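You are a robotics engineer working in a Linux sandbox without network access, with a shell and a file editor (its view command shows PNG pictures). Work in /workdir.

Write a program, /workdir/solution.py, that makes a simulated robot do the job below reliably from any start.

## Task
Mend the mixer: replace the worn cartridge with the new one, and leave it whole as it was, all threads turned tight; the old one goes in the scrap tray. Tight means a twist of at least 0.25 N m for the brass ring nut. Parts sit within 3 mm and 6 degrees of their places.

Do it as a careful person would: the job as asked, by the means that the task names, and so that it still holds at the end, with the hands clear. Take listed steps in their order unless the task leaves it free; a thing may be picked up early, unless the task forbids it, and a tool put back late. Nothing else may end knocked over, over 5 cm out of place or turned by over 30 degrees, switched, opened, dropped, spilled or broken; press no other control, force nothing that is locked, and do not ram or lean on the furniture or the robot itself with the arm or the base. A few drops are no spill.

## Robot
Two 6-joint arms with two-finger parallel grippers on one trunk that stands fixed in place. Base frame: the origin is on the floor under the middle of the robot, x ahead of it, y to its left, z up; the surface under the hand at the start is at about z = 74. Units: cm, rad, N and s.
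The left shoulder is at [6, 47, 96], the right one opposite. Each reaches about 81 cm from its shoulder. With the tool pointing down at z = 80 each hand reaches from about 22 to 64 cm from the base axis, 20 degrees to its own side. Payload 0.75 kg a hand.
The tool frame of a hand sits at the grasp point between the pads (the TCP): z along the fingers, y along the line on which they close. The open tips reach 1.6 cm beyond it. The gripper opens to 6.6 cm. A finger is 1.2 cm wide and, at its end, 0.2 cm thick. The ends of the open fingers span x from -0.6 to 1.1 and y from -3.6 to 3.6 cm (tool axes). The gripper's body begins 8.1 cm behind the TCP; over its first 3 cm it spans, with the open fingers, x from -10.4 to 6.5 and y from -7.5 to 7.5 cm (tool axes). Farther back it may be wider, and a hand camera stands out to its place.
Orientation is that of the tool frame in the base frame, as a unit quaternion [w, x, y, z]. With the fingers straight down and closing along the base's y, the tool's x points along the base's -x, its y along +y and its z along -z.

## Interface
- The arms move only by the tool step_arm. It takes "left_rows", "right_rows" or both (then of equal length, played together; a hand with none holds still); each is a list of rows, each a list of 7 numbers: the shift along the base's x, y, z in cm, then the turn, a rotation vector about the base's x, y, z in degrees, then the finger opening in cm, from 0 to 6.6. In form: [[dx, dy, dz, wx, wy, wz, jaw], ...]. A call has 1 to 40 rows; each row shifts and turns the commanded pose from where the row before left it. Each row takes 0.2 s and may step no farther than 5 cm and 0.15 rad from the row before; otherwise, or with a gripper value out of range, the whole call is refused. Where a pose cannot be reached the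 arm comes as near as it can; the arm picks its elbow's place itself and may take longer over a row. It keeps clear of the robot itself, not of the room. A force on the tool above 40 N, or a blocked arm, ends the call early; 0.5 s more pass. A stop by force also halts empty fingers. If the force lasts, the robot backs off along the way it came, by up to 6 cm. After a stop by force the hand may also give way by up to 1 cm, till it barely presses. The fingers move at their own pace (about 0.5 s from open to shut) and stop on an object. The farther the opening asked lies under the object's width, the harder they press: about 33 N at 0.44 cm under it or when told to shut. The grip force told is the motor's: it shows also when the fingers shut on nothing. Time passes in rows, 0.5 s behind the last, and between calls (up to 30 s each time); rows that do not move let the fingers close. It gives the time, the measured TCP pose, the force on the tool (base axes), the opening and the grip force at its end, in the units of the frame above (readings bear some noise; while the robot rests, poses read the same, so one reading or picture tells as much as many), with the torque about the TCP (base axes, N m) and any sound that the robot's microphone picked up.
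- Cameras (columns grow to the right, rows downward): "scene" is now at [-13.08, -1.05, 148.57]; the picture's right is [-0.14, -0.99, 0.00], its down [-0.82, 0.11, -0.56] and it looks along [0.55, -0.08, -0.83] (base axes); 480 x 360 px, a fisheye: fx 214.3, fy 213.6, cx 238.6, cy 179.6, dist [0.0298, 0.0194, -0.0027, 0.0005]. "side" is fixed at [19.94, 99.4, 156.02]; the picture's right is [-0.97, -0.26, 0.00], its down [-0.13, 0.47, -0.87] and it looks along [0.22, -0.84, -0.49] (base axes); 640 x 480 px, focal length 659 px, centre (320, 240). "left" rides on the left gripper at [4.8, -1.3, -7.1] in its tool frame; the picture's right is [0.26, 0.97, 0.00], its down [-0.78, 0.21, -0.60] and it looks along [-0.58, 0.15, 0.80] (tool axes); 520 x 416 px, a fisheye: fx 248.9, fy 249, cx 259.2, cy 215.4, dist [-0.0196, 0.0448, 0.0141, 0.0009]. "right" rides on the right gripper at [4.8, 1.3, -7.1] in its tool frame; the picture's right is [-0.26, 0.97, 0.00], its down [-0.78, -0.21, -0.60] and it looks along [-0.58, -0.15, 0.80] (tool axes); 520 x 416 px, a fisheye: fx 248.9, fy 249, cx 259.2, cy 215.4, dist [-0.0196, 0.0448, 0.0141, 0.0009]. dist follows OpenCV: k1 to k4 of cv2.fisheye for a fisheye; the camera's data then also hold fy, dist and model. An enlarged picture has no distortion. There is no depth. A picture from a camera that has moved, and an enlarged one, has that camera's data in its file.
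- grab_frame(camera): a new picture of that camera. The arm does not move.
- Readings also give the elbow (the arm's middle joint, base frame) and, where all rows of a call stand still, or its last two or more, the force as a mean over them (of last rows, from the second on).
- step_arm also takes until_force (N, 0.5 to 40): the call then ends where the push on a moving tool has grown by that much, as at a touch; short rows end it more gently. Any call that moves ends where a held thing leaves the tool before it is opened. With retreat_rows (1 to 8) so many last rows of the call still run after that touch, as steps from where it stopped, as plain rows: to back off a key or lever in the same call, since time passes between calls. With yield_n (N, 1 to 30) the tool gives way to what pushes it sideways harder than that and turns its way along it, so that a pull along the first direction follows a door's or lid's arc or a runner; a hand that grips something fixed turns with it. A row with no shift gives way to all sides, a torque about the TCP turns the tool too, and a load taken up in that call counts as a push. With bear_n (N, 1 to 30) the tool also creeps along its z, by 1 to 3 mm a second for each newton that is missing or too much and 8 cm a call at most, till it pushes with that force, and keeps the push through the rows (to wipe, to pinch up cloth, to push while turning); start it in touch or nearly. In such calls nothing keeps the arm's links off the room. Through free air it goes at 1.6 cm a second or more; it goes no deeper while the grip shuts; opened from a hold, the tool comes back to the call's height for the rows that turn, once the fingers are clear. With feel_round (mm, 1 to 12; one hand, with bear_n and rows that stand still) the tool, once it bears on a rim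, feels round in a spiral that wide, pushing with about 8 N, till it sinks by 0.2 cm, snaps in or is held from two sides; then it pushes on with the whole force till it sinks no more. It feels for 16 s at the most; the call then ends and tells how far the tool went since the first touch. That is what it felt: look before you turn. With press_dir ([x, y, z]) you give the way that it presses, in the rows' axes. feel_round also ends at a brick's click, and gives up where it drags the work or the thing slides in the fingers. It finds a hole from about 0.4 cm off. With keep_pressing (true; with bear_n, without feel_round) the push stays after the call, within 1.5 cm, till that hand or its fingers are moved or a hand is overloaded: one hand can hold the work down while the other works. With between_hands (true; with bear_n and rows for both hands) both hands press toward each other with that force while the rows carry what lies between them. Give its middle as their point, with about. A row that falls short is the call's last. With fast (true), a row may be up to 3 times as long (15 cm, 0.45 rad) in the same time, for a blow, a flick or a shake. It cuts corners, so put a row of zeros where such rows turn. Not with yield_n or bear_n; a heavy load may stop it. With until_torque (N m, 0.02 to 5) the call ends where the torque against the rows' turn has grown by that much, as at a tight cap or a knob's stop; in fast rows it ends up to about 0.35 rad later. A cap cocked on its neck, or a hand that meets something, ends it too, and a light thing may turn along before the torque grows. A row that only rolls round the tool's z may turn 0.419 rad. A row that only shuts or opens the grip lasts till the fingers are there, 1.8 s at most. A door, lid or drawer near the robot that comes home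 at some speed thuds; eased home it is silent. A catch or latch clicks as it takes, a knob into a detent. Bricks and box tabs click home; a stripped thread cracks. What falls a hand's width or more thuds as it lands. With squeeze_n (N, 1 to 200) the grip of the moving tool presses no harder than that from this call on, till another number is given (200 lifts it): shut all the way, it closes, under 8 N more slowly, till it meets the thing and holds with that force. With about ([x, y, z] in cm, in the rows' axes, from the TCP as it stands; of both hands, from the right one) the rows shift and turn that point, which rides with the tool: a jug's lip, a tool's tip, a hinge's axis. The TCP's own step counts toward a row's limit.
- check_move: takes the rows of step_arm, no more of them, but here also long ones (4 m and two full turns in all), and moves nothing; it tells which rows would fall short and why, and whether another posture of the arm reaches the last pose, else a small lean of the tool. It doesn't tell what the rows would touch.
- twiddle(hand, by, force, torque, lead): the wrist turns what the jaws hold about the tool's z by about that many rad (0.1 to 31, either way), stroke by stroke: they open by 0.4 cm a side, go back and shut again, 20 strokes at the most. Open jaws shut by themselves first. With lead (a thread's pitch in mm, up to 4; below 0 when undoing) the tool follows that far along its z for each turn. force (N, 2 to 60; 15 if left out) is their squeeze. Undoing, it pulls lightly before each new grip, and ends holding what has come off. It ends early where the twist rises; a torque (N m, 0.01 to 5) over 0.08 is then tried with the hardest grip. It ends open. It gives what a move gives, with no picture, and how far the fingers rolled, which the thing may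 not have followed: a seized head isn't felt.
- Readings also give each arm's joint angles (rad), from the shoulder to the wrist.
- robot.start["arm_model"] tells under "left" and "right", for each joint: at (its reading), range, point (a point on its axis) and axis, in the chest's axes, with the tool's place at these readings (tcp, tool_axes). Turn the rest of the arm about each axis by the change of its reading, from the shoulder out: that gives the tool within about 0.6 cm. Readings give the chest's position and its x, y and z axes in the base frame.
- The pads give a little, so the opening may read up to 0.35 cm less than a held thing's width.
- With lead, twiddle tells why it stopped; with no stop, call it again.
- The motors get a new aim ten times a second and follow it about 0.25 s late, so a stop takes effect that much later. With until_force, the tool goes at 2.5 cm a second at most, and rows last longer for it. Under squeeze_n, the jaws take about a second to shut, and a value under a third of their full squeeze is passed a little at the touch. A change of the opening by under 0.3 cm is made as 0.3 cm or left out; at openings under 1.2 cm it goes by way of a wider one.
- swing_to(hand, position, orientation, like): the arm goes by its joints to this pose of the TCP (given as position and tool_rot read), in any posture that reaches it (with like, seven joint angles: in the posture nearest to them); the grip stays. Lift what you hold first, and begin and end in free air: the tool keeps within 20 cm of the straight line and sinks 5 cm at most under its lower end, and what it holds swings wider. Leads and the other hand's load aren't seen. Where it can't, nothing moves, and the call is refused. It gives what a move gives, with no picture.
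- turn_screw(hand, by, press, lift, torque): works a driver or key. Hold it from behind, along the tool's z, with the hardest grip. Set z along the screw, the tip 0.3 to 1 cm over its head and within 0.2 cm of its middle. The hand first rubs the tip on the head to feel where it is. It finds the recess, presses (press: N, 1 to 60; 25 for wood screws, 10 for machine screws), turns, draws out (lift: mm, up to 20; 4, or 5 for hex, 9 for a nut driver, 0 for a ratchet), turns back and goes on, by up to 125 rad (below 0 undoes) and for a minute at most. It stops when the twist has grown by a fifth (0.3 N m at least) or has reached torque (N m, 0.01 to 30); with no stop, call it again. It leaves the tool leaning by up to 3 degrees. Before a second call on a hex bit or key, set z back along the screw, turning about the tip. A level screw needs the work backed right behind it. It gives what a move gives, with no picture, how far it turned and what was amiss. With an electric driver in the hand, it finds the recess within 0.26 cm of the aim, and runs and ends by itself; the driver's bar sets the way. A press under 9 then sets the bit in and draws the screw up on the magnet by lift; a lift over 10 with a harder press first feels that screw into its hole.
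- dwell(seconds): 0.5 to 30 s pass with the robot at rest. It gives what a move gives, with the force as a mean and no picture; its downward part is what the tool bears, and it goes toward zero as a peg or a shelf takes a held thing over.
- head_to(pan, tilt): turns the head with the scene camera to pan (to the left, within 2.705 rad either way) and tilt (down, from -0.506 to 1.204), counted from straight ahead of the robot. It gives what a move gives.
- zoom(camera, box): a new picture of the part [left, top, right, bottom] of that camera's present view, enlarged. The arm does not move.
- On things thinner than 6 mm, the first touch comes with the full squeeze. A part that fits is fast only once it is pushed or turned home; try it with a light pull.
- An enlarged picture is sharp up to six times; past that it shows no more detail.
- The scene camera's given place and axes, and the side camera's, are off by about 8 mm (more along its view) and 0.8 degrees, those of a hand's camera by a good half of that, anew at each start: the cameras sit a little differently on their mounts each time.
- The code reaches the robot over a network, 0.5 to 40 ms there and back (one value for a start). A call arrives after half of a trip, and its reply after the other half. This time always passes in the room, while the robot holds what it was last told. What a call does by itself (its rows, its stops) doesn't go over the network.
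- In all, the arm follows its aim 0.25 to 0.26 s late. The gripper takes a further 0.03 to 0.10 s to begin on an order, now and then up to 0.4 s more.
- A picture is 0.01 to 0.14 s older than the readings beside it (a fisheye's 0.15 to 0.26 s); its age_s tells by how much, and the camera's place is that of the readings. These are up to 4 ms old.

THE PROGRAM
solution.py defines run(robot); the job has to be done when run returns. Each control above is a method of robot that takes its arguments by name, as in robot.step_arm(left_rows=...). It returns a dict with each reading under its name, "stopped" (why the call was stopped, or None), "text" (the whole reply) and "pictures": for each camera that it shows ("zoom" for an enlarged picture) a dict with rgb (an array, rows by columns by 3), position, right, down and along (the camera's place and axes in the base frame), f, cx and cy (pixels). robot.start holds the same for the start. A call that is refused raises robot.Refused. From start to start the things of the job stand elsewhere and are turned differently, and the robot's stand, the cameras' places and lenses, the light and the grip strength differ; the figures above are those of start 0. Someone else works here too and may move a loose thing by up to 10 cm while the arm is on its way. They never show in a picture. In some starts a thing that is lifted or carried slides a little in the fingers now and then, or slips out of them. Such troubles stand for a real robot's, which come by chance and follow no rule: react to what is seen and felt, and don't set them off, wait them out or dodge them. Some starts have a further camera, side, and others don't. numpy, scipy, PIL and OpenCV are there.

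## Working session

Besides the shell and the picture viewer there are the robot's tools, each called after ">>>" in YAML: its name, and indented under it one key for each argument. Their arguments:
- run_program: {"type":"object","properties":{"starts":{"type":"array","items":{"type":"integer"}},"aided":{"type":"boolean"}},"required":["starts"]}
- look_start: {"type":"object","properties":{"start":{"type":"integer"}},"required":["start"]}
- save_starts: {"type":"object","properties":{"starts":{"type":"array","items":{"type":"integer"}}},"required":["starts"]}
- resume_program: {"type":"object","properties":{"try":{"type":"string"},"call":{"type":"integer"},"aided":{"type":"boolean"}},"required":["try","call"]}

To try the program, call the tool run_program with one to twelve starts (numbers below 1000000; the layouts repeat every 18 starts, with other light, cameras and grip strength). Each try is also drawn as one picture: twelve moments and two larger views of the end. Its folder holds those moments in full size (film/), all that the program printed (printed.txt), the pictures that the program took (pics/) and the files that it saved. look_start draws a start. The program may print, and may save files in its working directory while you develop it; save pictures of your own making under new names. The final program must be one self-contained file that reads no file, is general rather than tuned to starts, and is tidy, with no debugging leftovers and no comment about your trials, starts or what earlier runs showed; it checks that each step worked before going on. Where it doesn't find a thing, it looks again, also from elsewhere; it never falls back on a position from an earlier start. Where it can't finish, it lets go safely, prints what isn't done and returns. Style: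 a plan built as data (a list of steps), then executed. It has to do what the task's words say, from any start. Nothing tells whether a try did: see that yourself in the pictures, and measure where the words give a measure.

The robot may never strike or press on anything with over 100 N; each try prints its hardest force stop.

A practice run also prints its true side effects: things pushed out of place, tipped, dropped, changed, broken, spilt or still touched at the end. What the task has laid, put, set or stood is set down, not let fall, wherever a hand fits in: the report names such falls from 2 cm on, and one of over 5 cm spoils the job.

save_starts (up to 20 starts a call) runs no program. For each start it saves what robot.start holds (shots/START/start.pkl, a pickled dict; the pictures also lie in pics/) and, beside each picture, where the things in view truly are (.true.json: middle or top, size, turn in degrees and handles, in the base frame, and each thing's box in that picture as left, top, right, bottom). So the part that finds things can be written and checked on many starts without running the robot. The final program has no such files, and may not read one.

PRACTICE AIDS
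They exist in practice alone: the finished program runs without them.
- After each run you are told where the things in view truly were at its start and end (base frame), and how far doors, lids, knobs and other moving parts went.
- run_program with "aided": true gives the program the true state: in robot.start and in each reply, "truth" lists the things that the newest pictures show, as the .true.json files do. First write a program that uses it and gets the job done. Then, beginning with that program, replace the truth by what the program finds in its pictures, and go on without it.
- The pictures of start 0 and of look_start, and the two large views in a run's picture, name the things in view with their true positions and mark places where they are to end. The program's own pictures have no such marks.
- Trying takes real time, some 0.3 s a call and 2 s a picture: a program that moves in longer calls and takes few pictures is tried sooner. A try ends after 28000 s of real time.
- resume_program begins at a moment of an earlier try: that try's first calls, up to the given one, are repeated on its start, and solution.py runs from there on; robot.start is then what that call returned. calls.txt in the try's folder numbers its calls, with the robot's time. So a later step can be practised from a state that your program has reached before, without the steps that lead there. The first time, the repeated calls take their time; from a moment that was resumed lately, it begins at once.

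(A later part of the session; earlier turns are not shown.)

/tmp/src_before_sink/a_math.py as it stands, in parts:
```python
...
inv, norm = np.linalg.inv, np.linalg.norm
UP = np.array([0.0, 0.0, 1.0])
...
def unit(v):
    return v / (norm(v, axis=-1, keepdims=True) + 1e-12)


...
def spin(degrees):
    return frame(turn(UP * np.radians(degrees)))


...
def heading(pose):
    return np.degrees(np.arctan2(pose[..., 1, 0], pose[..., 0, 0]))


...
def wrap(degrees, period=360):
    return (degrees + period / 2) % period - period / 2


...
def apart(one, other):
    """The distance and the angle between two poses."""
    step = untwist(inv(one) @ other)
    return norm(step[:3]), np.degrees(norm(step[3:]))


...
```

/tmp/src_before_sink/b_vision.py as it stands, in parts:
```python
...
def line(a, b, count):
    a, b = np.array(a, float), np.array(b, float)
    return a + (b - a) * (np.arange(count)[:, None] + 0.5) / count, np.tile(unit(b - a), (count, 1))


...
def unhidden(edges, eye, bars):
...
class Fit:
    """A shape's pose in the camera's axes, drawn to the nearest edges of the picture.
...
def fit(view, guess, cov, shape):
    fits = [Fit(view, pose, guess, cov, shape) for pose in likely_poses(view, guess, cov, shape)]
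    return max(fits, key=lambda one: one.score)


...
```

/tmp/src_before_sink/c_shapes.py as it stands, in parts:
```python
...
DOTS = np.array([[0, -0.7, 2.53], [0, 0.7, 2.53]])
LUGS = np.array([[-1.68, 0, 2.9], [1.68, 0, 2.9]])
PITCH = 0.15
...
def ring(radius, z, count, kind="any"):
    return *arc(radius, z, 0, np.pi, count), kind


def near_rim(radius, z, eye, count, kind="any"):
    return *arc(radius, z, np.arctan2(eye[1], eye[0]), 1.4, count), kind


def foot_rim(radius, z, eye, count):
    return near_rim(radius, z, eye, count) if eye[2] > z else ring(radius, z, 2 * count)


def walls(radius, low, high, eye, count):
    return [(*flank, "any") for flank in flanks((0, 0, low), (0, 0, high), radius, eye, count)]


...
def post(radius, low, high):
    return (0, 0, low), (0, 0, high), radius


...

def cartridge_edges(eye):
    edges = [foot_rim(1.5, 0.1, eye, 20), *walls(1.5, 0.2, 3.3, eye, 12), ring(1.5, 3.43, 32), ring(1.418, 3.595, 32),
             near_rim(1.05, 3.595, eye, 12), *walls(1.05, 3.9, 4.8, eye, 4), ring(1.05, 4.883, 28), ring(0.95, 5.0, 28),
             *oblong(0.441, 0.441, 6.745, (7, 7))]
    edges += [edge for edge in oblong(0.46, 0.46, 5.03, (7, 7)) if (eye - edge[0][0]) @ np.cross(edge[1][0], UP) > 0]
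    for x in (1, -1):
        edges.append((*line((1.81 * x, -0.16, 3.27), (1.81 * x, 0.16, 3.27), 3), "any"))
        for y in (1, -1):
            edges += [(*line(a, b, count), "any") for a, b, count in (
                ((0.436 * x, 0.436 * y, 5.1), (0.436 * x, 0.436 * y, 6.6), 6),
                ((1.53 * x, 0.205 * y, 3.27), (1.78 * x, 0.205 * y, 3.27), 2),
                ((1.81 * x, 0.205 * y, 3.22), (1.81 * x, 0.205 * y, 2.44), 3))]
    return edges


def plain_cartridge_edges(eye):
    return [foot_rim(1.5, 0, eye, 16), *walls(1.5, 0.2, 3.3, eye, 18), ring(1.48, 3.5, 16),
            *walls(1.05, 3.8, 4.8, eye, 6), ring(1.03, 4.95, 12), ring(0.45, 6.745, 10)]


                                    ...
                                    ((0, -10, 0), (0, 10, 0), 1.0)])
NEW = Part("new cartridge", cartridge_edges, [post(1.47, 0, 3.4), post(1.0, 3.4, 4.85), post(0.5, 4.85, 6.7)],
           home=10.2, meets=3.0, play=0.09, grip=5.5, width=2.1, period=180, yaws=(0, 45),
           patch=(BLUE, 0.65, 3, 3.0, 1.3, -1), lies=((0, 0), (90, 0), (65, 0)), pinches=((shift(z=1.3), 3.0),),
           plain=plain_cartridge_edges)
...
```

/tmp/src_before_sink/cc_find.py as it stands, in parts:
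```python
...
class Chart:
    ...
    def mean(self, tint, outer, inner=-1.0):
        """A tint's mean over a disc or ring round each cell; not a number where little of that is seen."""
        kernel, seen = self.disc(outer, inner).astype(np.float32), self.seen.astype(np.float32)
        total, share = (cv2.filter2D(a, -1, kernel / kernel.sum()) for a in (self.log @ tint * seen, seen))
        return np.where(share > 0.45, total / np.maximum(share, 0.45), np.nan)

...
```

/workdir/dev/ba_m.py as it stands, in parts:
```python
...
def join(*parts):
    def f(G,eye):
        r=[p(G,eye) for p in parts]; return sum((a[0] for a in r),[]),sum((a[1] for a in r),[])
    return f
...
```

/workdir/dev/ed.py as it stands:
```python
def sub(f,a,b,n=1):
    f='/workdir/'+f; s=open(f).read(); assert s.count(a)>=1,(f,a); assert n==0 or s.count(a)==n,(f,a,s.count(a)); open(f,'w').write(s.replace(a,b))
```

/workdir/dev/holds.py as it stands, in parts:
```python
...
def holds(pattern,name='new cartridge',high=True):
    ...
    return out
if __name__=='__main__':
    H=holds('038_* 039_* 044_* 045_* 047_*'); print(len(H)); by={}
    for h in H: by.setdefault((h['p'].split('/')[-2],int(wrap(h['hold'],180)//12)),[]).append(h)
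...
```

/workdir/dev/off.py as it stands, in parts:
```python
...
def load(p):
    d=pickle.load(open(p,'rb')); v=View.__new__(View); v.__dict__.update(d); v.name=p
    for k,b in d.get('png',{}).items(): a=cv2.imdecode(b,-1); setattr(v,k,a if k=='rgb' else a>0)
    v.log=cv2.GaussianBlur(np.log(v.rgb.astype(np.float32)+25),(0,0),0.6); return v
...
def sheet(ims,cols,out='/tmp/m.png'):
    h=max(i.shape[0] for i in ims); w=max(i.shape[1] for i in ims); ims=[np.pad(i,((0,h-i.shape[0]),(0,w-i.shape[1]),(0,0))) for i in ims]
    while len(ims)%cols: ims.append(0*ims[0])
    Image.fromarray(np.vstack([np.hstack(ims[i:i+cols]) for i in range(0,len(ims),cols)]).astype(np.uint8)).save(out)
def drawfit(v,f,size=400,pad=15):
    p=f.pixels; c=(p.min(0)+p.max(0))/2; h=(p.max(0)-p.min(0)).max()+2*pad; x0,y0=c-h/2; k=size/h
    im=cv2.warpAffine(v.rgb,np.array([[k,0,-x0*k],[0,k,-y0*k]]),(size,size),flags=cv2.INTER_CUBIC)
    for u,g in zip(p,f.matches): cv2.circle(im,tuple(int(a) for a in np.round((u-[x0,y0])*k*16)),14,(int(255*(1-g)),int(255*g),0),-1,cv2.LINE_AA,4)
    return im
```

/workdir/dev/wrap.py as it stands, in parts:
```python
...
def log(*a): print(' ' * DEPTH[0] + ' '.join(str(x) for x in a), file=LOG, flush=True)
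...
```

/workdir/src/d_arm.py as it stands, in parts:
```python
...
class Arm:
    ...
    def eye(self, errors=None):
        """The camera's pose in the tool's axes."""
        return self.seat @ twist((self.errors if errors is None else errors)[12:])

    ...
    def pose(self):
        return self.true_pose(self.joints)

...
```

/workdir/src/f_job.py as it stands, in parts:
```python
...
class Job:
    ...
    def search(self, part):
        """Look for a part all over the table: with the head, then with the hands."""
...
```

View /tmp/m.png

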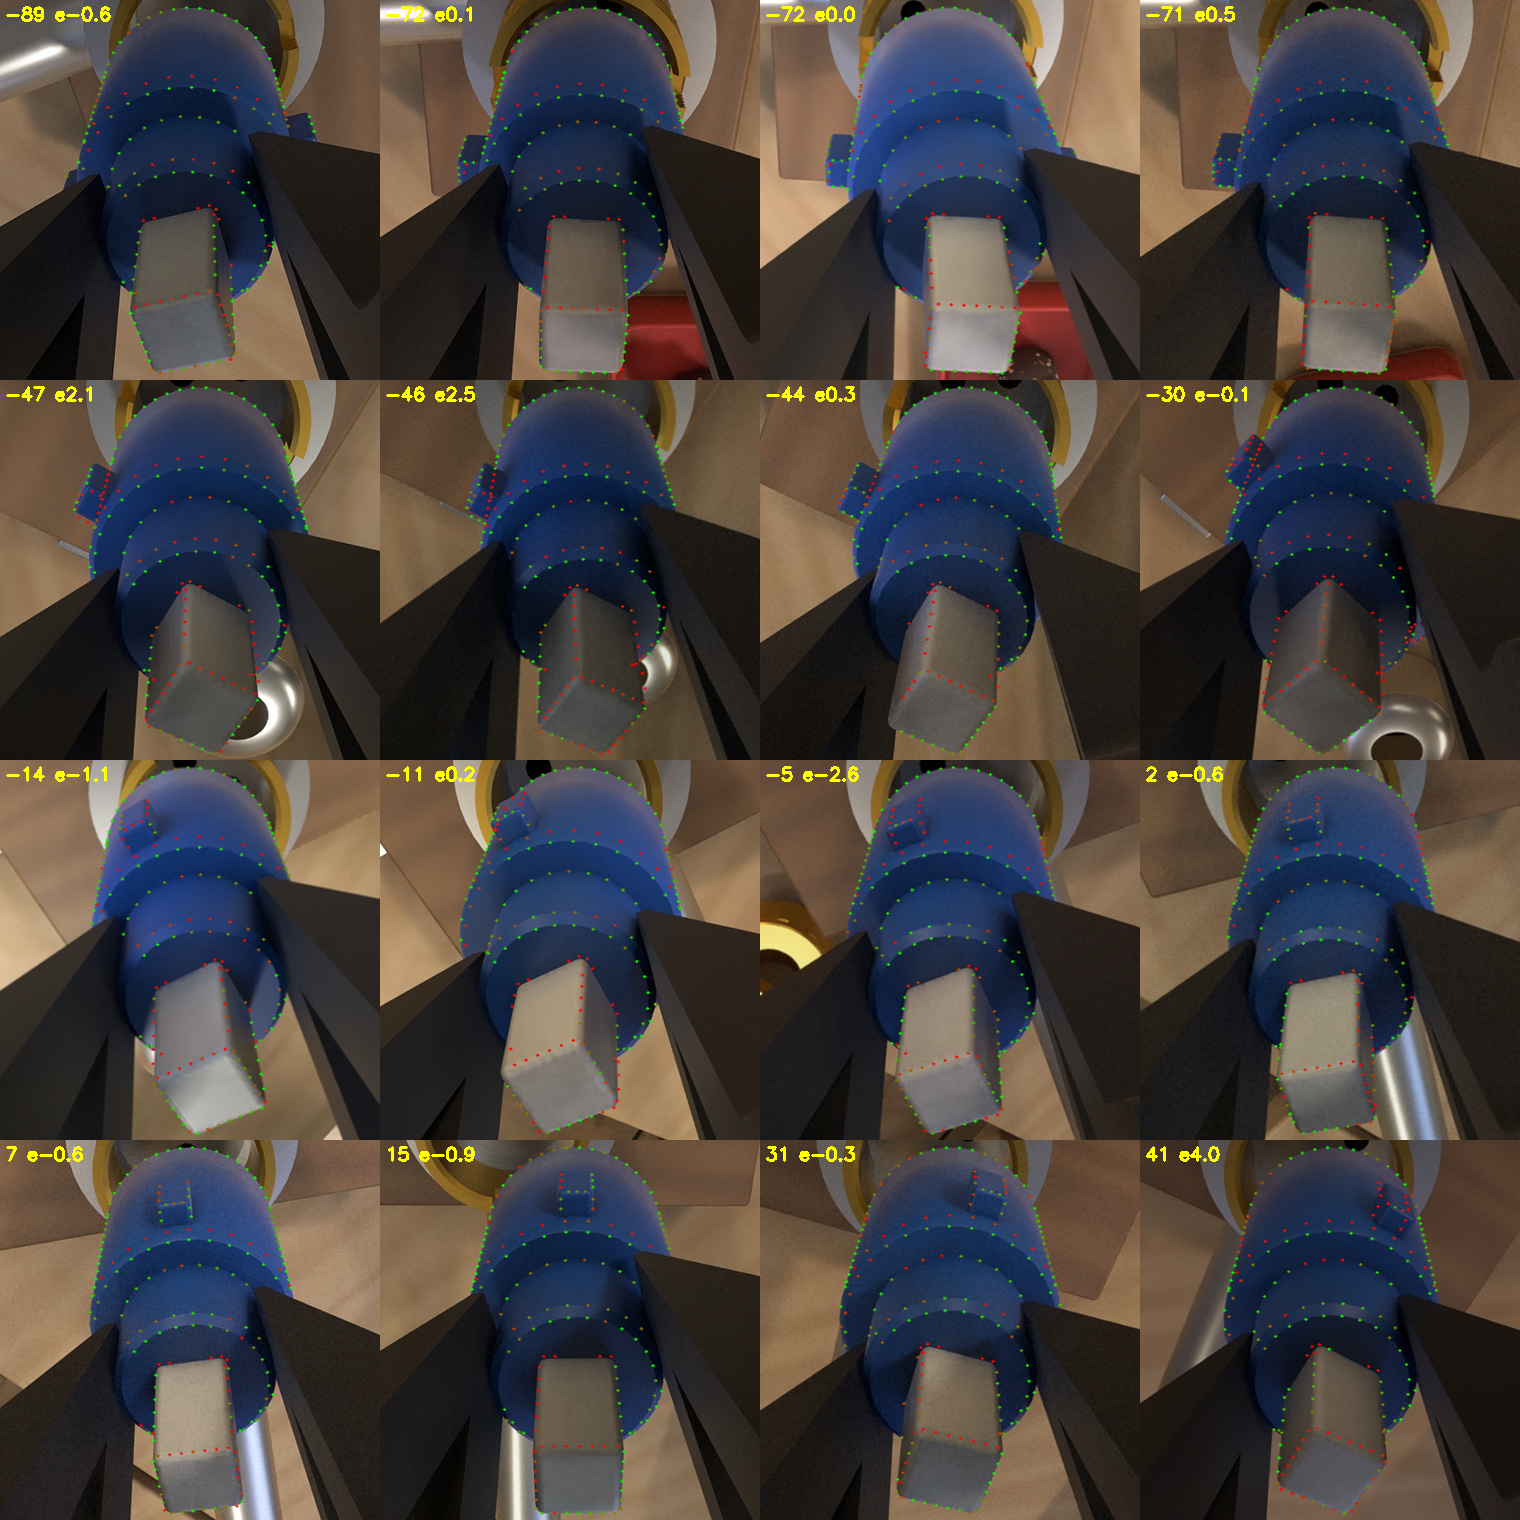

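```bash
cd /workdir && cat > dev/rb.py <<'EOF'
exec(open('/workdir/dev/holds.py').read().split("if __name__")[0])
H=[h for h in holds('038_* 039_* 044_* 045_* 047_*') if h['tilt']<4]
by={}
for h in H: by.setdefault((h['p'].split('/')[-2],int(wrap(h['hold'],180)//12)),[]).append(h)
H=[h for k,hs in sorted(by.items(),key=lambda x:wrap(x[1][0]['hold'],180)) for h in hs[:2]]
for h in H: h['v']=load(h['p'])
def block_edges(middle, half, radius, eye, step, creases):
    edges, axes, half = [], np.eye(3), np.array(half) - radius
    for k, a, b in product(range(3), (1, -1), (1, -1)):
        faces = np.array([a * axes[k - 1], b * axes[k - 2]])
        at = middle + half * faces.sum(0)
        out = unit(np.cross(axes[k], eye - at))
        out *= np.sign(out @ faces.sum(0))
        if (faces @ out).min() < 0:
            if (faces @ (eye - at)).min() < 0 or not creases[k]:
                continue
            out = unit(faces.sum(0))
        edges.append((*line(at + radius * out - half * axes[k], at + radius * out + half * axes[k], int(2 * half[k] / step) + 1), "any"))
    return edges
P0=dict(sw=0.45,sr=0.08,sl=5.0,st=6.78,lx=1.81,lw=0.205,ll=2.42,lt=3.28,lr=0.03)
def make(P,sc=(0,0,0),lc=(1,1,1),step=0.1,lstep=0.09):
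    def edges(eye):
        e=[foot_rim(1.5, 0.1, eye, 20), *walls(1.5, 0.2, 3.3, eye, 12), ring(1.5, 3.43, 32), ring(1.418, 3.595, 32),
             near_rim(1.05, 3.595, eye, 12), *walls(1.05, 3.9, 4.8, eye, 4), ring(1.05, 4.883, 28), ring(0.95, 5.0, 28)]
        e=unhidden(e,eye,NEW.bars)
        e+=unhidden(block_edges(np.array([0,0,(P['sl']+P['st'])/2]),(P['sw'],P['sw'],(P['st']-P['sl'])/2),P['sr'],eye,step,sc),eye,NEW.bars[:2])
        for s in (1,-1):
            e+=unhidden(block_edges(np.array([s*(P['lx']+1.42)/2,0,(P['ll']+P['lt'])/2]),((P['lx']-1.42)/2,P['lw'],(P['lt']-P['ll'])/2),P['lr'],eye,lstep,lc),eye,NEW.bars)
        return e
    return edges
def evaluate(shape,full=False):
    errs,sc=[],0
    for h in H:
        v=h['v']; who,guess,cov,pose=v.asked[-1]
        e0=wrap(h['got']-h['true'],180)
        f=fit(v,guess,cov,shape) if full else Fit(v,h.get('pose',pose@spin(-e0)),guess,cov,shape)
        h['fit']=f; errs.append(wrap(e0+heading(inv(pose)@f.pose),180)); sc+=f.share
    return np.array(errs),sc/len(H)
EOF
cat > /tmp/t1.py <<'EOF'
exec(open('/workdir/dev/rb.py').read())
print(len(H))
def rep(n,r): print(n,f'rms {np.sqrt((r[0]**2).mean()):.2f} max {abs(r[0]).max():.1f} mean {r[0].mean():.2f} share {r[1]:.4f}')
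t=time.time(); rep('old',evaluate(NEW.shape)); print(time.time()-t)
P=dict(P0); r=evaluate(make(P)); rep('new',r)
for h in H: h['pose']=h['fit'].pose
best=evaluate(make(P))[1]
for st in (0.02,0.01):
  for k in P:
    for sg in (1,-1):
        moved=False
        while True:
            Q=dict(P); Q[k]=round(Q[k]+sg*st*(0.5 if k in('sw','lw') else 1),3)
            if Q[k]<0: break
            r=evaluate(make(Q))
            if r[1]>best: best,P,moved=r[1],Q,True
            else: break
        if moved: break
  r=evaluate(make(P)); rep(P,r)
  for h in H: h['pose']=h['fit'].pose
print(r[0].round(1))
EOF
time python3 /tmp/t1.py
```

```text
76
old rms 0.40 max 1.2 mean -0.06 share 0.5088
3.011113405227661
new rms 0.34 max 0.8 mean 0.01 share 0.5960
{'sw': 0.45, 'sr': 0.08, 'sl': 5.0, 'st': 6.78, 'lx': 1.83, 'lw': 0.215, 'll': 2.42, 'lt': 3.28, 'lr': 0.05} rms 0.45 max 1.3 mean -0.02 share 0.6167
{'sw': 0.45, 'sr': 0.08, 'sl': 4.99, 'st': 6.78, 'lx': 1.83, 'lw': 0.22, 'll': 2.4, 'lt': 3.28, 'lr': 0.06} rms 0.40 max 1.2 mean -0.01 share 0.6276
[-0.3  0.4 -0.7  0.3  0.1  0.4 -0.   0.  -0.4  0.3  0.5 -0.  -0.2 -0.1  0.4  0.5  0.4 -0.2  0.5  0.2 -0.3  0.   0.3  0.2  0.3  0.2 -0.2 -0.1 -0.2 -0.1 -0.8 -0.7 -1.2 -0.9  0.4  0.   0.2  0.1 -0.5
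  0.1 -0.3 -0.4  0.1  0.5  0.2  0.3 -0.3  0.1 -0.6 -0.5 -0.5  0.   0.7  0.9 -0.   0.   0.4  0.2  0.5  0.6 -0.7  0.2 -0.1  0.1 -0.2  0.2  0.2 -0.1 -0.2  0.3 -0.2 -0.6 -0.4 -0.6  0.   0.3]
real	2m51.156s
user	2m50.125s
sys	0m1.192s
```

```bash
cd /workdir && cat > /tmp/t1.py <<'EOF'
exec(open('/workdir/dev/rb.py').read())
H=H[::2]
def rep(n,r): print(n,f'rms {np.sqrt((r[0]**2).mean()):.2f} max {abs(r[0]).max():.1f} mean {r[0].mean():.2f} share {r[1]:.4f}',flush=True)
P={'sw': 0.45, 'sr': 0.08, 'sl': 5.0, 'st': 6.78, 'lx': 1.83, 'lw': 0.22, 'll': 2.4, 'lt': 3.28, 'lr': 0.06}
def ev(shape):
    errs,sc=[],0; rng=np.random.default_rng(1)
    for h in H:
        v=h['v']; who,guess,cov,pose=v.asked[-1]
        e0=wrap(h['got']-h['true'],180)
        g=guess@spin(heading(inv(guess)@pose)-e0+rng.choice([-4,4]))
        f=fit(v,g,cov,shape); h['fit']=f
        errs.append(wrap(e0+heading(inv(pose)@f.pose),180)); sc+=f.share
    return np.array(errs),sc/len(H)
rep('old',ev(NEW.shape))
for kw in (dict(),dict(lc=(0,0,0)),dict(lc=(1,1,0)),dict(sc=(1,1,1)),dict(step=0.15,lstep=0.15),dict(step=0.07,lstep=0.07)):
    t=time.time(); r=ev(make(P,**kw)); rep(kw,r); print(r[0].round(1),time.time()-t)
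r=ev(make(P))
ims=[]
for h in H[::2][:16]:
    im=drawfit(h['v'],h['fit'],380,8); ims.append(im)
sheet(ims,4)
EOF
time python3 /tmp/t1.py
```

```text
old rms 1.35 max 3.9 mean 0.07 share 0.5100
{} rms 0.48 max 1.2 mean -0.13 share 0.6194
[-0.4 -0.7  0.1 -0.  -0.4  0.5 -0.1  0.5  0.4  0.5 -0.2  0.3  0.3 -0.1 -0.2 -1.1 -1.2  0.4  0.1 -0.5 -0.2  0.1  0.2 -0.3 -0.6 -0.5  0.7  0.1  0.1  0.3 -0.9 -0.2 -0.5  0.1 -0.3 -0.2 -0.4 -1. ] 9.92146897315979
{'lc': (0, 0, 0)} rms 0.41 max 1.1 mean -0.10 share 0.6389
[-0.3 -0.7 -0.1 -0.  -0.4  0.4 -0.1  0.5  0.4  0.5 -0.2  0.3  0.3 -0.2 -0.3 -0.8 -1.1  0.5  0.1 -0.5 -0.2  0.1  0.3 -0.2 -0.6 -0.5  0.3  0.   0.2  0.6 -0.8 -0.1 -0.4  0.2 -0.2 -0.1 -0.4  0. ] 8.851757287979126
{'lc': (1, 1, 0)} rms 0.43 max 1.2 mean -0.12 share 0.6315
[-0.4 -0.7  0.1 -0.  -0.4  0.5 -0.1  0.5  0.4  0.5 -0.2  0.3  0.3 -0.2 -0.2 -0.9 -1.2  0.4  0.1 -0.5 -0.2  0.1  0.3 -0.3 -0.6 -0.5  0.1  0.1 -0.   0.5 -0.9 -0.2 -0.5  0.1 -0.3 -0.2 -0.4  0. ] 9.43148684501648
{'sc': (1, 1, 1)} rms 0.49 max 1.2 mean -0.14 share 0.5585
[-0.6 -0.7  0.2 -0.  -0.4  0.3 -0.1  0.5  0.4  0.5 -0.2  0.3  0.3 -0.1 -0.4 -1.  -1.2  0.4  0.1 -0.5 -0.2  0.   0.2 -0.3 -0.6 -0.5  0.7  0.3  0.1  0.5 -0.9 -0.2 -0.5  0.1 -0.3 -0.2 -0.4 -1. ] 10.541265487670898
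{'step': 0.15, 'lstep': 0.15} rms 0.48 max 1.1 mean -0.12 share 0.6130
[-0.5 -0.7  0.2  0.  -0.4  0.5 -0.1  0.5  0.5  0.5 -0.3  0.3  0.3 -0.2 -0.2 -0.9 -1.1  0.5  0.1 -0.6 -0.2  0.   0.3 -0.2 -0.6 -0.5  0.7  0.2 -0.   0.6 -0.9 -0.2 -0.5  0.1 -0.3 -0.2 -0.4 -1. ] 9.4866943359375
{'step': 0.07, 'lstep': 0.07} rms 0.48 max 1.2 mean -0.12 share 0.6273
[-0.3 -0.6  0.1 -0.  -0.4  0.5 -0.1  0.5  0.4  0.5 -0.2  0.3  0.4 -0.1 -0.2 -1.1 -1.2  0.4  0.1 -0.5 -0.2  0.   0.2 -0.3 -0.6 -0.5  0.7  0.1  0.1  0.4 -0.9 -0.9 -0.5  0.1 -0.3 -0.2 -0.4 -0. ] 10.112963438034058
real	1m19.695s
user	1m57.170s
sys	0m1.189s
```

View /tmp/m.png

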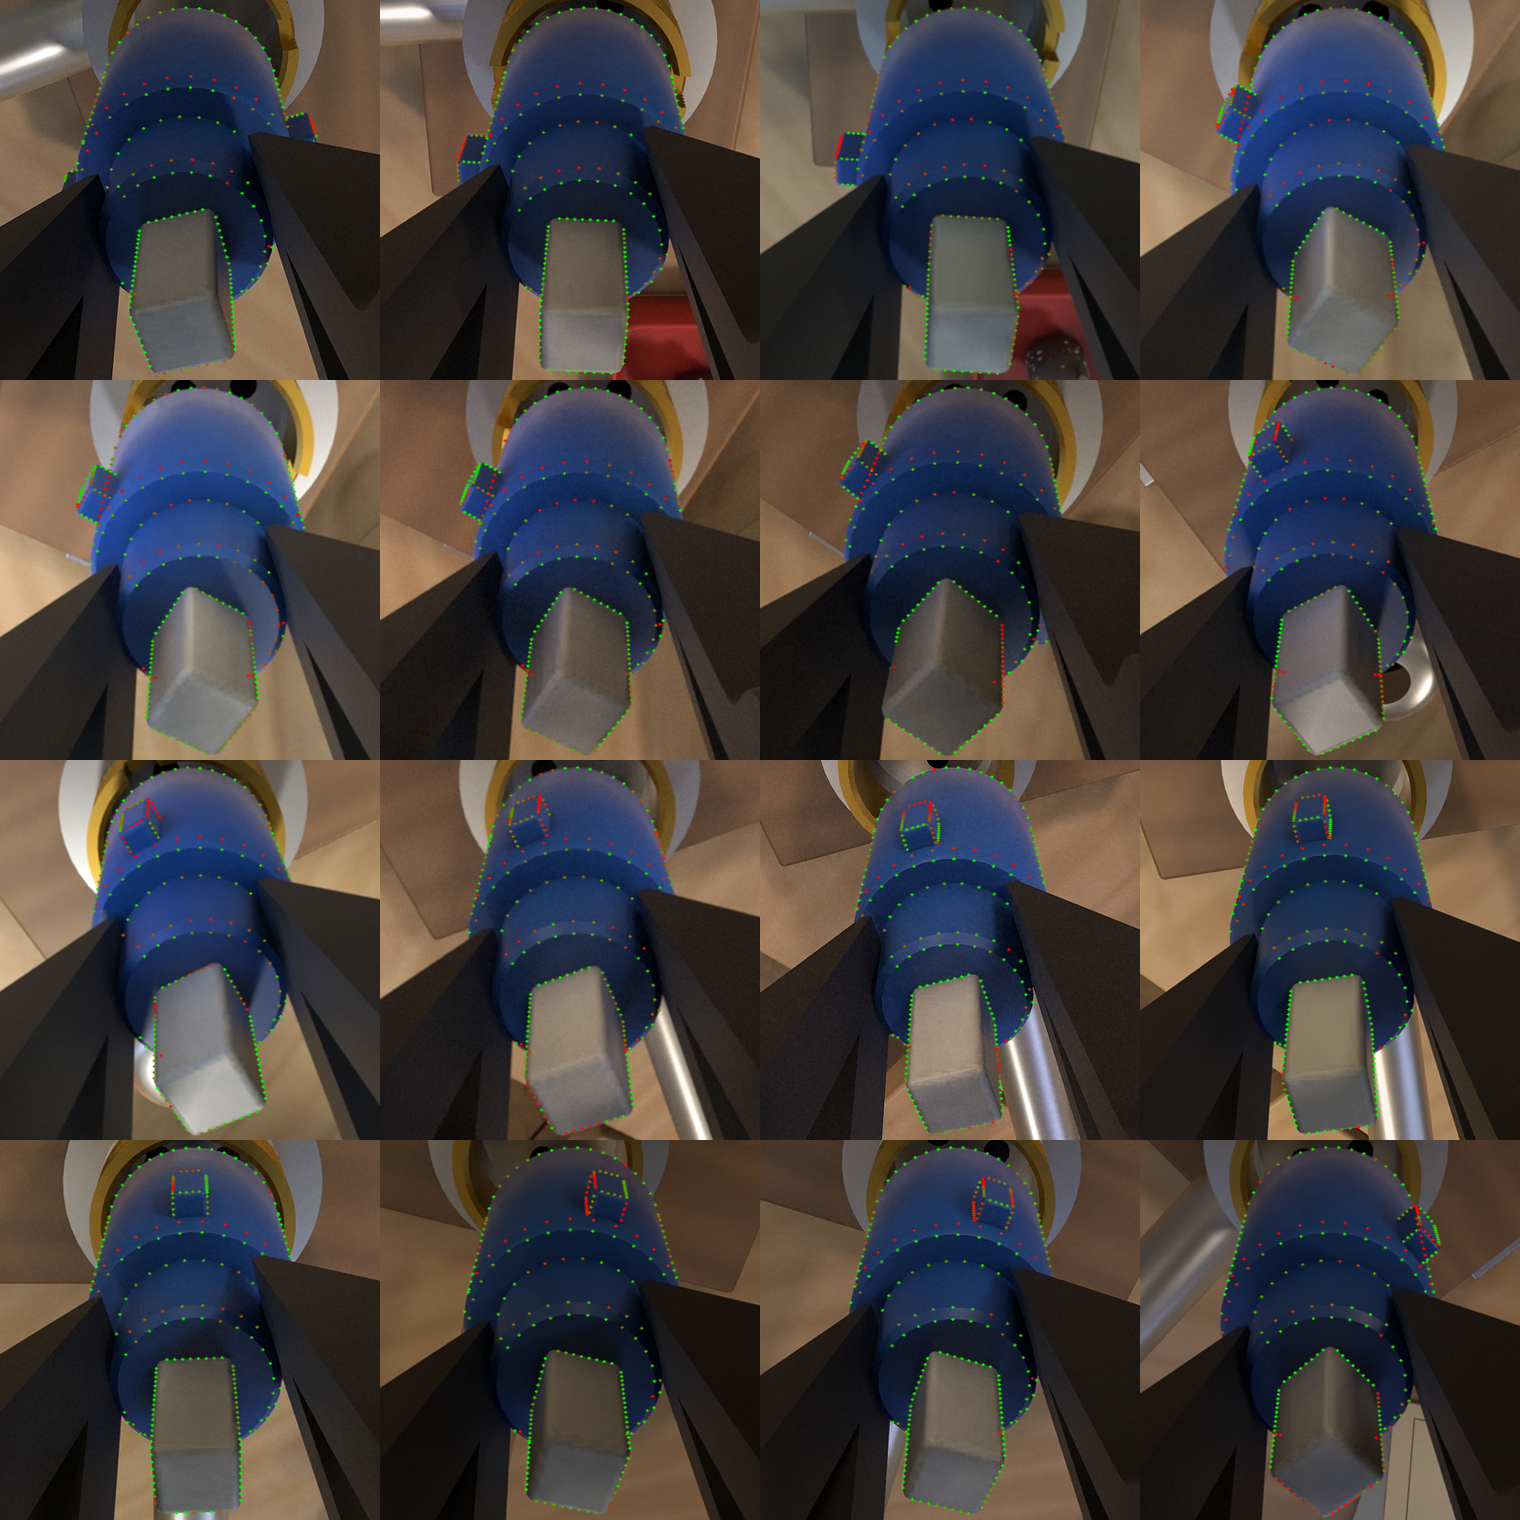

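```bash
cd /workdir && cp -r src /tmp/src_before_round && cat > /tmp/e.py <<'EOF'
exec(open('dev/ed.py').read())
s=open('src/c_shapes.py').read()
a=s.index('def cartridge_edges'); b=s.index('def plain_cartridge_edges')
s=s[:a]+'''def rounded_box(middle, half, radius, eye):
    edges, axes, half = [], np.eye(3), np.array(half) - radius
    for k, a, b in product(range(3), (1, -1), (1, -1)):
        faces = np.array([a * axes[k - 1], b * axes[k - 2]])
        at = middle + half * faces.sum(0)
        out = unit(np.cross(axes[k], eye - at))
        if (faces @ out).prod() > 0:
            at += radius * out * np.sign(faces[0] @ out)
            edges.append((*line(at - half * axes[k], at + half * axes[k], int(20 * half[k]) + 1), "any"))
    return edges


def cartridge_edges(eye):
    return [foot_rim(1.5, 0.1, eye, 20), *walls(1.5, 0.2, 3.3, eye, 12), ring(1.5, 3.43, 32), ring(1.418, 3.595, 32),
            near_rim(1.05, 3.595, eye, 12), *walls(1.05, 3.9, 4.8, eye, 4), ring(1.05, 4.883, 28), ring(0.95, 5.0, 28),
            *rounded_box(5.89 * UP, (0.45, 0.45, 0.89), 0.08, eye),
            *[edge for lug in LUGS for edge in rounded_box(lug, (0.2, 0.22, 0.44), 0.06, eye)]]


'''+s[b:]
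open('src/c_shapes.py','w').write(s)
sub('src/c_shapes.py','LUGS = np.array([[-1.68, 0, 2.9], [1.68, 0, 2.9]])','LUGS = np.array([[-1.63, 0, 2.84], [1.63, 0, 2.84]])')
sub('src/c_shapes.py','post(0.5, 4.85, 6.7)','post(0.44, 4.85, 6.7)')
EOF
python3 /tmp/e.py && cat > /tmp/t1.py <<'EOF'
exec(open('/workdir/dev/off.py').read())
import re,os
old={}; 
for f in sorted(glob.glob('/tmp/src_before_round/[abc]_*.py')): exec(open(f).read(),old)
rows={}
for f in sorted(glob.glob('/workdir/runs/045_*/log.txt')):
    d=os.path.dirname(f); ctx='';seen=set()
    for l in open(f):
        m=re.search(r'> (sight|check_seat|set_down|enter|pick_up|look_over|sight_fallen) +(\w+)',l)
        if m: ctx=m.group(1)+' '+m.group(2)
        m=re.search(r'fit v(\d+) (new cartridge|worn cartridge|seated_shape)',l)
        if m and m.group(1) not in seen and (m.group(2)!='seated_shape' or 'new' in ctx):
            seen.add(m.group(1)); v=load(f'{d}/v{m.group(1)}.pkl'); k=ctx+' '+m.group(2)[:4]+(' wide' if v.dist is not None else ' zoom')
            if len(rows.get(k,[]))>=14: continue
            A=[a for a in v.asked if a[0]==m.group(2)]
            sh=(lambda g:g['seated_shape'](g['NEW']) if m.group(2)=='seated_shape' else g['NEW'].shape)
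            o=max((fit(v,a[1],a[2],sh(old)) for a in A),key=lambda x:x.score); n=max((fit(v,a[1],a[2],sh(globals())) for a in A),key=lambda x:x.score)
            rows.setdefault(k,[]).append((o.share,n.share,o.count,n.count,apart(o.pose,n.pose)[0],abs(wrap(heading(inv(o.pose)@n.pose),90))))
for k,r in rows.items(): r=np.array(r); print(k,len(r),'mean',r.mean(0),'min',r.min(0)[:2],'max',r.max(0)[4:])
EOF
time python3 /tmp/t1.py
```

```text
sight Head new  zoom 14 mean [  0.58   0.61 228.07 252.79   0.07   2.06] min [0.47 0.49] max [0.16 5.47]
set_down right worn wide 12 mean [  0.58   0.64 154.67 167.67   0.03   1.66] min [0.47 0.56] max [ 0.13 14.49]
set_down right worn zoom 12 mean [  0.48   0.62 174.5  192.17   0.01   1.18] min [0.41 0.5 ] max [0.01 2.54]
sight right new  wide 14 mean [  0.49   0.52 211.36 235.07   0.09   0.87] min [0.39 0.41] max [0.28 2.64]
sight right new  zoom 14 mean [  0.45   0.55 215.07 239.64   0.01   0.8 ] min [0.36 0.46] max [0.02 2.37]
set_down right new  wide 3 mean [  0.56   0.61 177.67 195.33   0.04   0.81] min [0.54 0.53] max [0.08 2.17]
set_down right new  zoom 3 mean [  0.51   0.59 187.33 206.33   0.01   0.21] min [0.47 0.53] max [0.01 0.38]
enter new new  wide 14 mean [  0.6    0.63 158.29 179.79   0.03   0.55] min [0.54 0.55] max [0.09 1.79]
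enter new new  zoom 14 mean [  0.53   0.64 172.71 198.36   0.01   0.87] min [0.43 0.59] max [0.02 3.28]
check_seat new seat wide 12 mean [  0.53   0.57 190.   208.58   0.07   0.67] min [0.41 0.46] max [0.17 1.55]
check_seat new seat zoom 12 mean [  0.4    0.57 190.17 208.33   0.02   0.33] min [0.33 0.48] max [0.04 0.96]
sight right worn wide 10 mean [  0.5    0.55 238.4  260.     0.04   0.23] min [0.44 0.47] max [0.11 0.65]
sight right worn zoom 10 mean [  0.38   0.52 238.1  260.     0.02   0.11] min [0.34 0.45] max [0.04 0.26]
sight left worn wide 14 mean [  0.57   0.63 211.29 234.     0.05   0.38] min [0.52 0.56] max [0.09 1.19]
sight left worn zoom 14 mean [  0.46   0.59 217.43 240.36   0.02   0.89] min [0.38 0.51] max [0.04 3.67]
set_down left worn wide 10 mean [  0.58   0.63 158.5  177.5    0.03   1.31] min [0.5  0.55] max [0.06 3.02]
set_down left worn zoom 10 mean [  0.48   0.62 175.9  198.     0.01   1.43] min [0.39 0.46] max [0.02 3.84]
sight left new  wide 14 mean [  0.55   0.6  218.14 242.21   0.06   1.23] min [0.48 0.54] max [0.14 2.42]
sight left new  zoom 14 mean [  0.47   0.6  221.21 245.5    0.01   0.71] min [0.42 0.49] max [0.03 2.85]
set_down left new  wide 5 mean [  0.57   0.6  164.2  190.6    0.03   1.44] min [0.47 0.43] max [0.04 3.59]
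set_down left new  zoom 5 mean [  0.52   0.62 175.4  202.4    0.01   0.94] min [0.46 0.5 ] max [0.02 2.41]
look_over worn worn zoom 2 mean [  0.09   0.09 224.5  245.     0.17   6.75] min [0.06 0.06] max [ 0.2  10.26]
look_over new new  zoom 12 mean [  0.14   0.15 203.83 221.75   2.07  11.19] min [0.06 0.05] max [ 8.54 26.3 ]
look_over new seat zoom 4 mean [  0.49   0.62 205.5  221.75   0.04   0.05] min [0.41 0.58] max [0.06 0.09]
real	4m14.206s
user	6m33.462s
sys	0m0.971s
```

```bash
cd /workdir && cat > /tmp/t1.py <<'EOF'
import re,glob,numpy as np
G={'new':5.5,'worn':5.5,'ring':2.05,'dome':2.2,'lever':2.0}
for f in sorted(glob.glob('/workdir/runs/03[89]_*/log.txt')+glob.glob('/workdir/runs/04[57]_*/log.txt')):
    seq=[];t=0
    for l in open(f):
        m=re.search(r' t=(\S+)',l)
        if m: t=float(m.group(1))
        m=re.search(r'= hold (\w+).*?\[(.*?)\] z\[(.*?)\]',l)
        if m:
            p=np.array(m.group(2).split(),float); z=np.array(m.group(3).split(),float)
            seq.append((m.group(1),round(p[2]-G[m.group(1)],2),round(np.hypot(*z)),int(t)))
        if 'slipped' in l and '!!' in l: seq.append(('OUT',9,0,int(t)))
    if any(s[1]>0.45 for s in seq):
        print(f.split('/')[-2],' '.join(f'{a[:2]}{b}/{c}@{t}' for k,(a,b,c,t) in enumerate(seq) if k==0 or seq[k-1][0]!=a or abs(seq[k-1][1]-b)>0.1))
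EOF
python3 /tmp/t1.py
```

```text
038_start0 le-0.09/0@66 do-0.02/1@125 ri-0.09/0@303 wo-0.02/0@354 ne0.28/27@403 ne0.76/28@424 ne-0.11/0@455 ri0.01/0@520 do0.17/1@716 do0.28/0@728 le0.18/0@789
038_start1 le-0.02/0@69 do-0.03/0@135 ri0.12/15@319 wo-0.17/1@383 wo0.14/2@452 ne-0.05/0@523 ri0.24/15@687 do-0.18/0@889 do-0.58/9@1001 do0.42/41@1252 do0.6/42@1263
038_start2 le0.05/0@70 do-0.02/1@134 ri-0.73/13@314 wo0.01/2@371 ne0.07/0@494 ri-0.13/0@677 do0.26/1@876 do0.58/3@915 do-0.04/2@943 le-0.06/0@1013
038_start5 le-0.08/0@100 le0.03/4@114 do-0.06/0@163 ri0.13/14@360 wo-0.11/2@431 wo0.04/1@503 ne0.02/0@590 ne-0.09/1@649 ri0.01/15@723 ri0.36/18@732 ri0.58/20@745 ri0.83/23@757 do0.03/1@957 le-0.03/1@1031
038_start7 le0.02/0@100 OU9/0@108
039_start112 le-0.15/1@93 do0.14/1@145 ri0.28/14@321 wo-0.05/1@400 wo0.62/0@481 ne0.0/0@532 OU9/0@605 ri0.32/14@635 do0.07/1@834 le0.05/0@926 le0.17/3@945
045_start216 le-0.03/0@88 do0.04/1@131 ri0.2/14@310 wo0.16/1@358 ne0.33/27@399 ne0.07/0@472 ri0.03/15@547 do-0.09/1@728 le1.85/11@781
045_start220 le-0.11/0@88 do0.07/1@143 ri-0.13/0@319 wo0.47/1@368 wo0.1/0@432 ne-0.09/0@499 ri-0.12/0@600 do0.11/0@813 OU9/0@882 le0.01/0@934
045_start222 le0.01/4@82 do0.04/0@130 ri0.14/0@330 OU9/0@379 wo0.22/1@442 wo-0.12/0@509 ne0.13/27@600 ne0.01/0@653 ne0.18/0@724 ne0.39/1@750 ne0.62/1@776 OU9/0@787 ne0.19/2@850 OU9/0@940 ne-0.14/3@1067 ne0.43/2@1117 ri0.3/0@1173 do0.15/0@1366 do0.52/0@1375 le0.01/1@1421
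045_start224 le-0.2/0@90 do-0.11/0@142 ri0.08/0@341 wo-0.2/2@387 wo0.2/0@440 ne0.46/15@500 ne0.05/1@563 ri0.0/0@617 do0.01/0@828 le0.01/0@903
045_start227 le-0.04/0@88 do0.18/2@134 ri0.26/14@317 wo-0.03/2@363 wo0.49/0@413 ne0.05/0@467 ri0.16/14@522 do-0.15/1@723 do0.01/1@730 le0.03/0@775
047_start225 ne0.26/15@493 ne0.09/0@549 ne0.27/0@754 ne0.61/1@827 ne0.99/5@888 ne0.83/12@923 OU9/0@974
```

```bash
cd /workdir && grep -n "==== 11" runs/045_start216/log.txt; awk '/==== 11/{f=1} f' runs/045_start216/log.txt | cut -c1-230 | grep -v "dwel gap" | sed -n 12,75p
```

```text
897:==== 11 press the lever on @483 t=759.4
      fit v488 lever n144 sc109 sh0.76 wh0.73 d[-0.04  0.04  0.08] [ 0.7  0.7 -0.1]
      = sight lever [ 28.85 -28.18  74.  ] z[0. 0.] yaw -59.8 <true#488 [30.5, -30.9, 75.9] foot 74.0 yaw -60.0 tilt 0>
    > settle right [ 28.98 -28.4   79.  ] z[0. 0.] yaw 120.2 within=0.08 @488
     #489 r n1 d[-0.17  1.03 -0.1 ] w[ 0.7 -1.3  1.2]  t=768.0 p=[28.65, -27.44, 81.71] F=[1.5, -0.8, 3.5] Tz=-0.12 gap=6.3 gf=0.1 
     #490 r n7 d[ 0.27 -0.38 -2.66] w[-0.1 -0.4 -0.4]  t=769.9 p=[28.87, -27.49, 79.11] F=[0.8, 2.0, 4.7] Tz=0.09 gap=6.3 gf=0.0 
     #491 r n9 d[ 0.   -0.15 -0.13] w[-0.4  0.3 -0.2]  t=772.2 p=[29.01, -27.68, 79.03] F=[1.6, 0.5, 5.2] Tz=0.04 gap=6.3 gf=0.2 
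     #492 r n9 d[-0.12  0.02 -0.06] w[-0.   0.1  0. ]  t=774.5 p=[28.86, -27.61, 79.0] F=[1.0, 1.7, 5.2] Tz=0.01 gap=6.3 gf=0.1 
     = miss [-0.02  0.04  0.03] 0.19
    > sight_again  right lever @492
     > sight  right lever @492
      fit v494 lever n146 sc91 sh0.63 wh0.60 d[ 0.15 -0.05 -0.04] [-0.6 -0.5  5.1]
      fit v495 lever n146 sc108 sh0.74 wh0.71 d[-0.03  0.04  0.07] [0.5 0.5 0.3]
      = sight lever [ 28.84 -28.19  74.  ] z[0. 0.] yaw -59.9 <true#495 [30.5, -30.9, 75.9] foot 74.0 yaw -60.0 tilt 0>
     #496 r n6 d[-0.12 -0.01 -2.93] w[0.2 0.1 0.1]  t=778.0 p=[28.81, -27.67, 76.07] F=[0.4, 0.6, 4.4] Tz=-0.08 gap=6.3 gf=0.1 
     = z 76.10 strain 0.10
   #497 r n2 d[0. 0. 0.] w[0. 0. 0.]  t=779.6 p=[28.8, -27.71, 76.01] F=[-2.5, -2.9, 4.5] Tz=0.03 gap=4.08 gf=32.5 
   > rise  right 3.50 @497
    #498 r n5 d[0.62 0.41 4.36] w[ 0.9 -1.4 -0.2]  t=781.6 p=[28.96, -27.7, 79.59] F=[0.8, -0.6, -10.7] Tz=-0.08 gap=4.06 gf=33.0 
    fit v500 lever n106 sc19 sh0.21 wh0.20 d[ 0.17 -0.07  0.3 ] [-3.1 -5.7  0. ]
    fit v500 lever n127 sc71 sh0.69 wh0.64 d[-0.32 -0.13 -1.17] [-1.4 10.6  1.3]
    fit v500 lever n127 sc80 sh0.70 wh0.65 d[-0.31 -0.14 -0.6 ] [-1.7 10.5  1.4]
    fit v501 lever n133 sc100 sh0.75 wh0.71 d[-0.04  0.02  0.04] [-0.   0.3 -0.2]
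    = hold lever [-0.08 -0.05  3.85] z[10.8  1.8] yaw 178.5 at [ 28.71 -27.89  75.83] z[ 6.7 -8.4] yaw -58.9 <true#501 [30.6, -30.8, 77.1] foot 74.2 yaw -59.0 tilt 11>
 > enter  lever @501
  > travel  right [ 41.74 -16.87  96.75] z[ 9.9 -4.7] yaw 143.8 @501
   #502 r n12 d[12.93 11.9  16.  ] w[-9.  -9.3 23.5]  t=786.4 p=[42.02, -15.63, 95.67] F=[-7.4, -9.0, -2.9] Tz=-0.05 gap=4.06 gf=33.1 
  > sight_mixer  right @502
    fit v505 mixer_shape n205 sc104 sh0.51 wh0.49 d[-0.07 -0.02 -0.06] [-0.1 -0.  -0.1]
    = place True err [-0.6 -0.4  0.3  1.8  2.3 -1.6] [ 0.6   0.41 -0.06] tool [ 42.2 -16.3  95.7] z[-9.8  5.4] yaw -35.8
   fit v505 lever n127 sc90 sh0.71 wh0.68 d[ 0.04 -0.01 -0.06] [ 0.1 -0.2 -0.7]
   fit v505 lever n127 sc88 sh0.71 wh0.68 d[-0.06 -0.03  0.52] [ 0.1 -0.2 -0.8]
   fit v505 lever n127 sc80 sh0.71 wh0.67 d[-0.17 -0.05  1.1 ] [ 0.1 -0.3 -0.8]
   fit v506 lever n133 sc100 sh0.76 wh0.72 d[-0.03  0.03  0.05] [0.  0.3 0.8]
   = hold lever [-0.1  -0.05  3.85] z[10.9  1.7] yaw 178.4 at [ 42.3  -16.36  91.85] z[0.1 0.6] yaw -34.3 <true#506 [45.1, -18.3, 93.7] foot 91.8 yaw -35.0 tilt 1>
  > settle right [ 41.72 -16.87  95.27] z[ 9.9 -4.8] yaw 143.7 2.00 0.06 @506
   #507 r n2 d[-0.99  0.22  4.07] w[ 2.7 -1.6  0.4]  t=790.7 p=[41.32, -15.14, 98.62] F=[1.8, 1.2, -8.0] Tz=0.06 gap=4.06 gf=32.8 
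   #508 r n9 d[ 0.41 -1.02 -4.68] w[-2.   1.3 -1. ]  t=793.0 p=[41.56, -16.11, 95.57] F=[0.4, 2.0, 4.1] Tz=-0.1 gap=4.06 gf=33.2 
   #509 r n12 d[ 0.1  -0.   -0.23] w[-0.2  0.4 -0.4]  t=795.9 p=[41.66, -16.08, 95.34] F=[1.0, 0.8, 3.0] Tz=-0.06 gap=4.06 gf=32.6 
   = miss [-0.01  0.04  0.03] 0.22
  > sight_mixer  right @509
    fit v512 mixer_shape n202 sc99 sh0.49 wh0.47 d[-0.01  0.04  0.  ] [ 0.1 -0.1  0. ]
    = place True err [-0.7 -0.4  0.3  1.8  2.3 -1.6] [ 0.61  0.41 -0.06] tool [ 41.72 -16.85  95.19] z[-9.7  4.7] yaw -36.3
   fit v512 lever n127 sc92 sh0.72 wh0.69 d[ 0.02 -0.03 -0.05] [-0.1  0.1 -1. ]
   fit v512 lever n127 sc89 sh0.72 wh0.68 d[-0.09 -0.05  0.53] [-0.1  0.1 -1.1]
   fit v512 lever n127 sc80 sh0.71 wh0.68 d[-0.2  -0.07  1.1 ] [-0.1  0.1 -0.9]
   fit v513 lever n132 sc102 sh0.78 wh0.74 d[-0.03  0.01  0.04] [0.  0.2 0.9]
   = hold lever [-0.11 -0.04  3.86] z[11.2  1.8] yaw 178.4 at [ 41.79 -16.87  91.33] z[ 0.6 -0.2] yaw -34.8 <true#513 [44.6, -18.8, 93.2] foot 91.2 yaw -35.0 tilt 1>
   #514 r n2 d[-0.03 -0.   -0.99] w[0.  0.  0.1]  t=800.1 p=[41.69, -16.13, 94.31] F=[0.2, 1.0, 4.2] Tz=-0.08 gap=4.06 gf=32.9 
   = z 94.27 strain 0.08 [ 41.84 -16.93  90.41] z[ 0.4 -0.3] yaw -34.8
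   #515 r n1 d[-0.01 -0.   -0.44] w[0. 0. 0.]  t=800.8 p=[41.71, -16.12, 93.87] F=[1.0, 0.8, 4.3] Tz=-0.08 gap=4.06 gf=32.7 
   = z 93.83 strain 0.08 [ 41.86 -16.92  89.97] z[ 0.4 -0.3] yaw -34.8
  #516 r n2 d[-0.02 -0.   -0.61] w[0. 0. 0.]  t=801.7 p=[41.75, -16.08, 93.52] F=[2.6, 3.1, 11.3] Tz=-0.12 gap=4.06 gf=33.5 
  = z 93.48 strain 0.35 [ 41.92 -16.88  89.62] z[ 0.2 -0.3] yaw -34.8
  #517 r n1 d[-0.01 -0.   -0.4 ] w[0. 0. 0.]  t=802.5 p=[41.77, -16.07, 93.5] F=[0.7, 3.5, 16.3] Tz=-0.15 gap=4.06 gf=32.4 
  = z 93.45 strain 0.73 [ 41.96 -16.87  89.6 ] z[-0.1 -0.5] yaw -34.7
 > let_go  right @517
   #518 r n2 d[0.03 0.01 0.72] w[-0. -0. -0.]  t=803.4 p=[41.72, -16.09, 93.53] F=[-4.9, -4.9, 2.4] Tz=0.1 gap=4.06 gf=32.5 
   = z 93.48 strain 0.03 [ 41.91 -16.89  89.63] z[-0.1 -0.4] yaw -34.6
  #519 r n2 d[0. 0. 0.] w[0. 0. 0.]  t=804.5 p=[41.62, -16.23, 93.18] F=[-5.8, -6.0, -0.2] Tz=0.08 gap=6.56 gf=0.0 
  > rise  right 4.00 @519
   #520 r n5 d[ 0.04 -0.08  4.85] w[ 0.3 -0.6 -0.3]  t=806.0 p=[41.64, -16.29, 96.74] F=[1.7, 2.3, -6.9] Tz=0.05 gap=6.56 gf=0.0 
 > press_on  lever @520
  > travel  right [ 42.04 -17.02  97.17] z[0. 0.] yaw 145.3 2.60 @520
   #521 r n3 d[ 0.51 -0.13 -1.07] w[ 3.6 10.4  1. ]  t=807.2 p=[42.17, -16.46, 96.94] F=[-9.2, -8.5, -3.3] Tz=0.0 gap=2.56 gf=0.1 
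```

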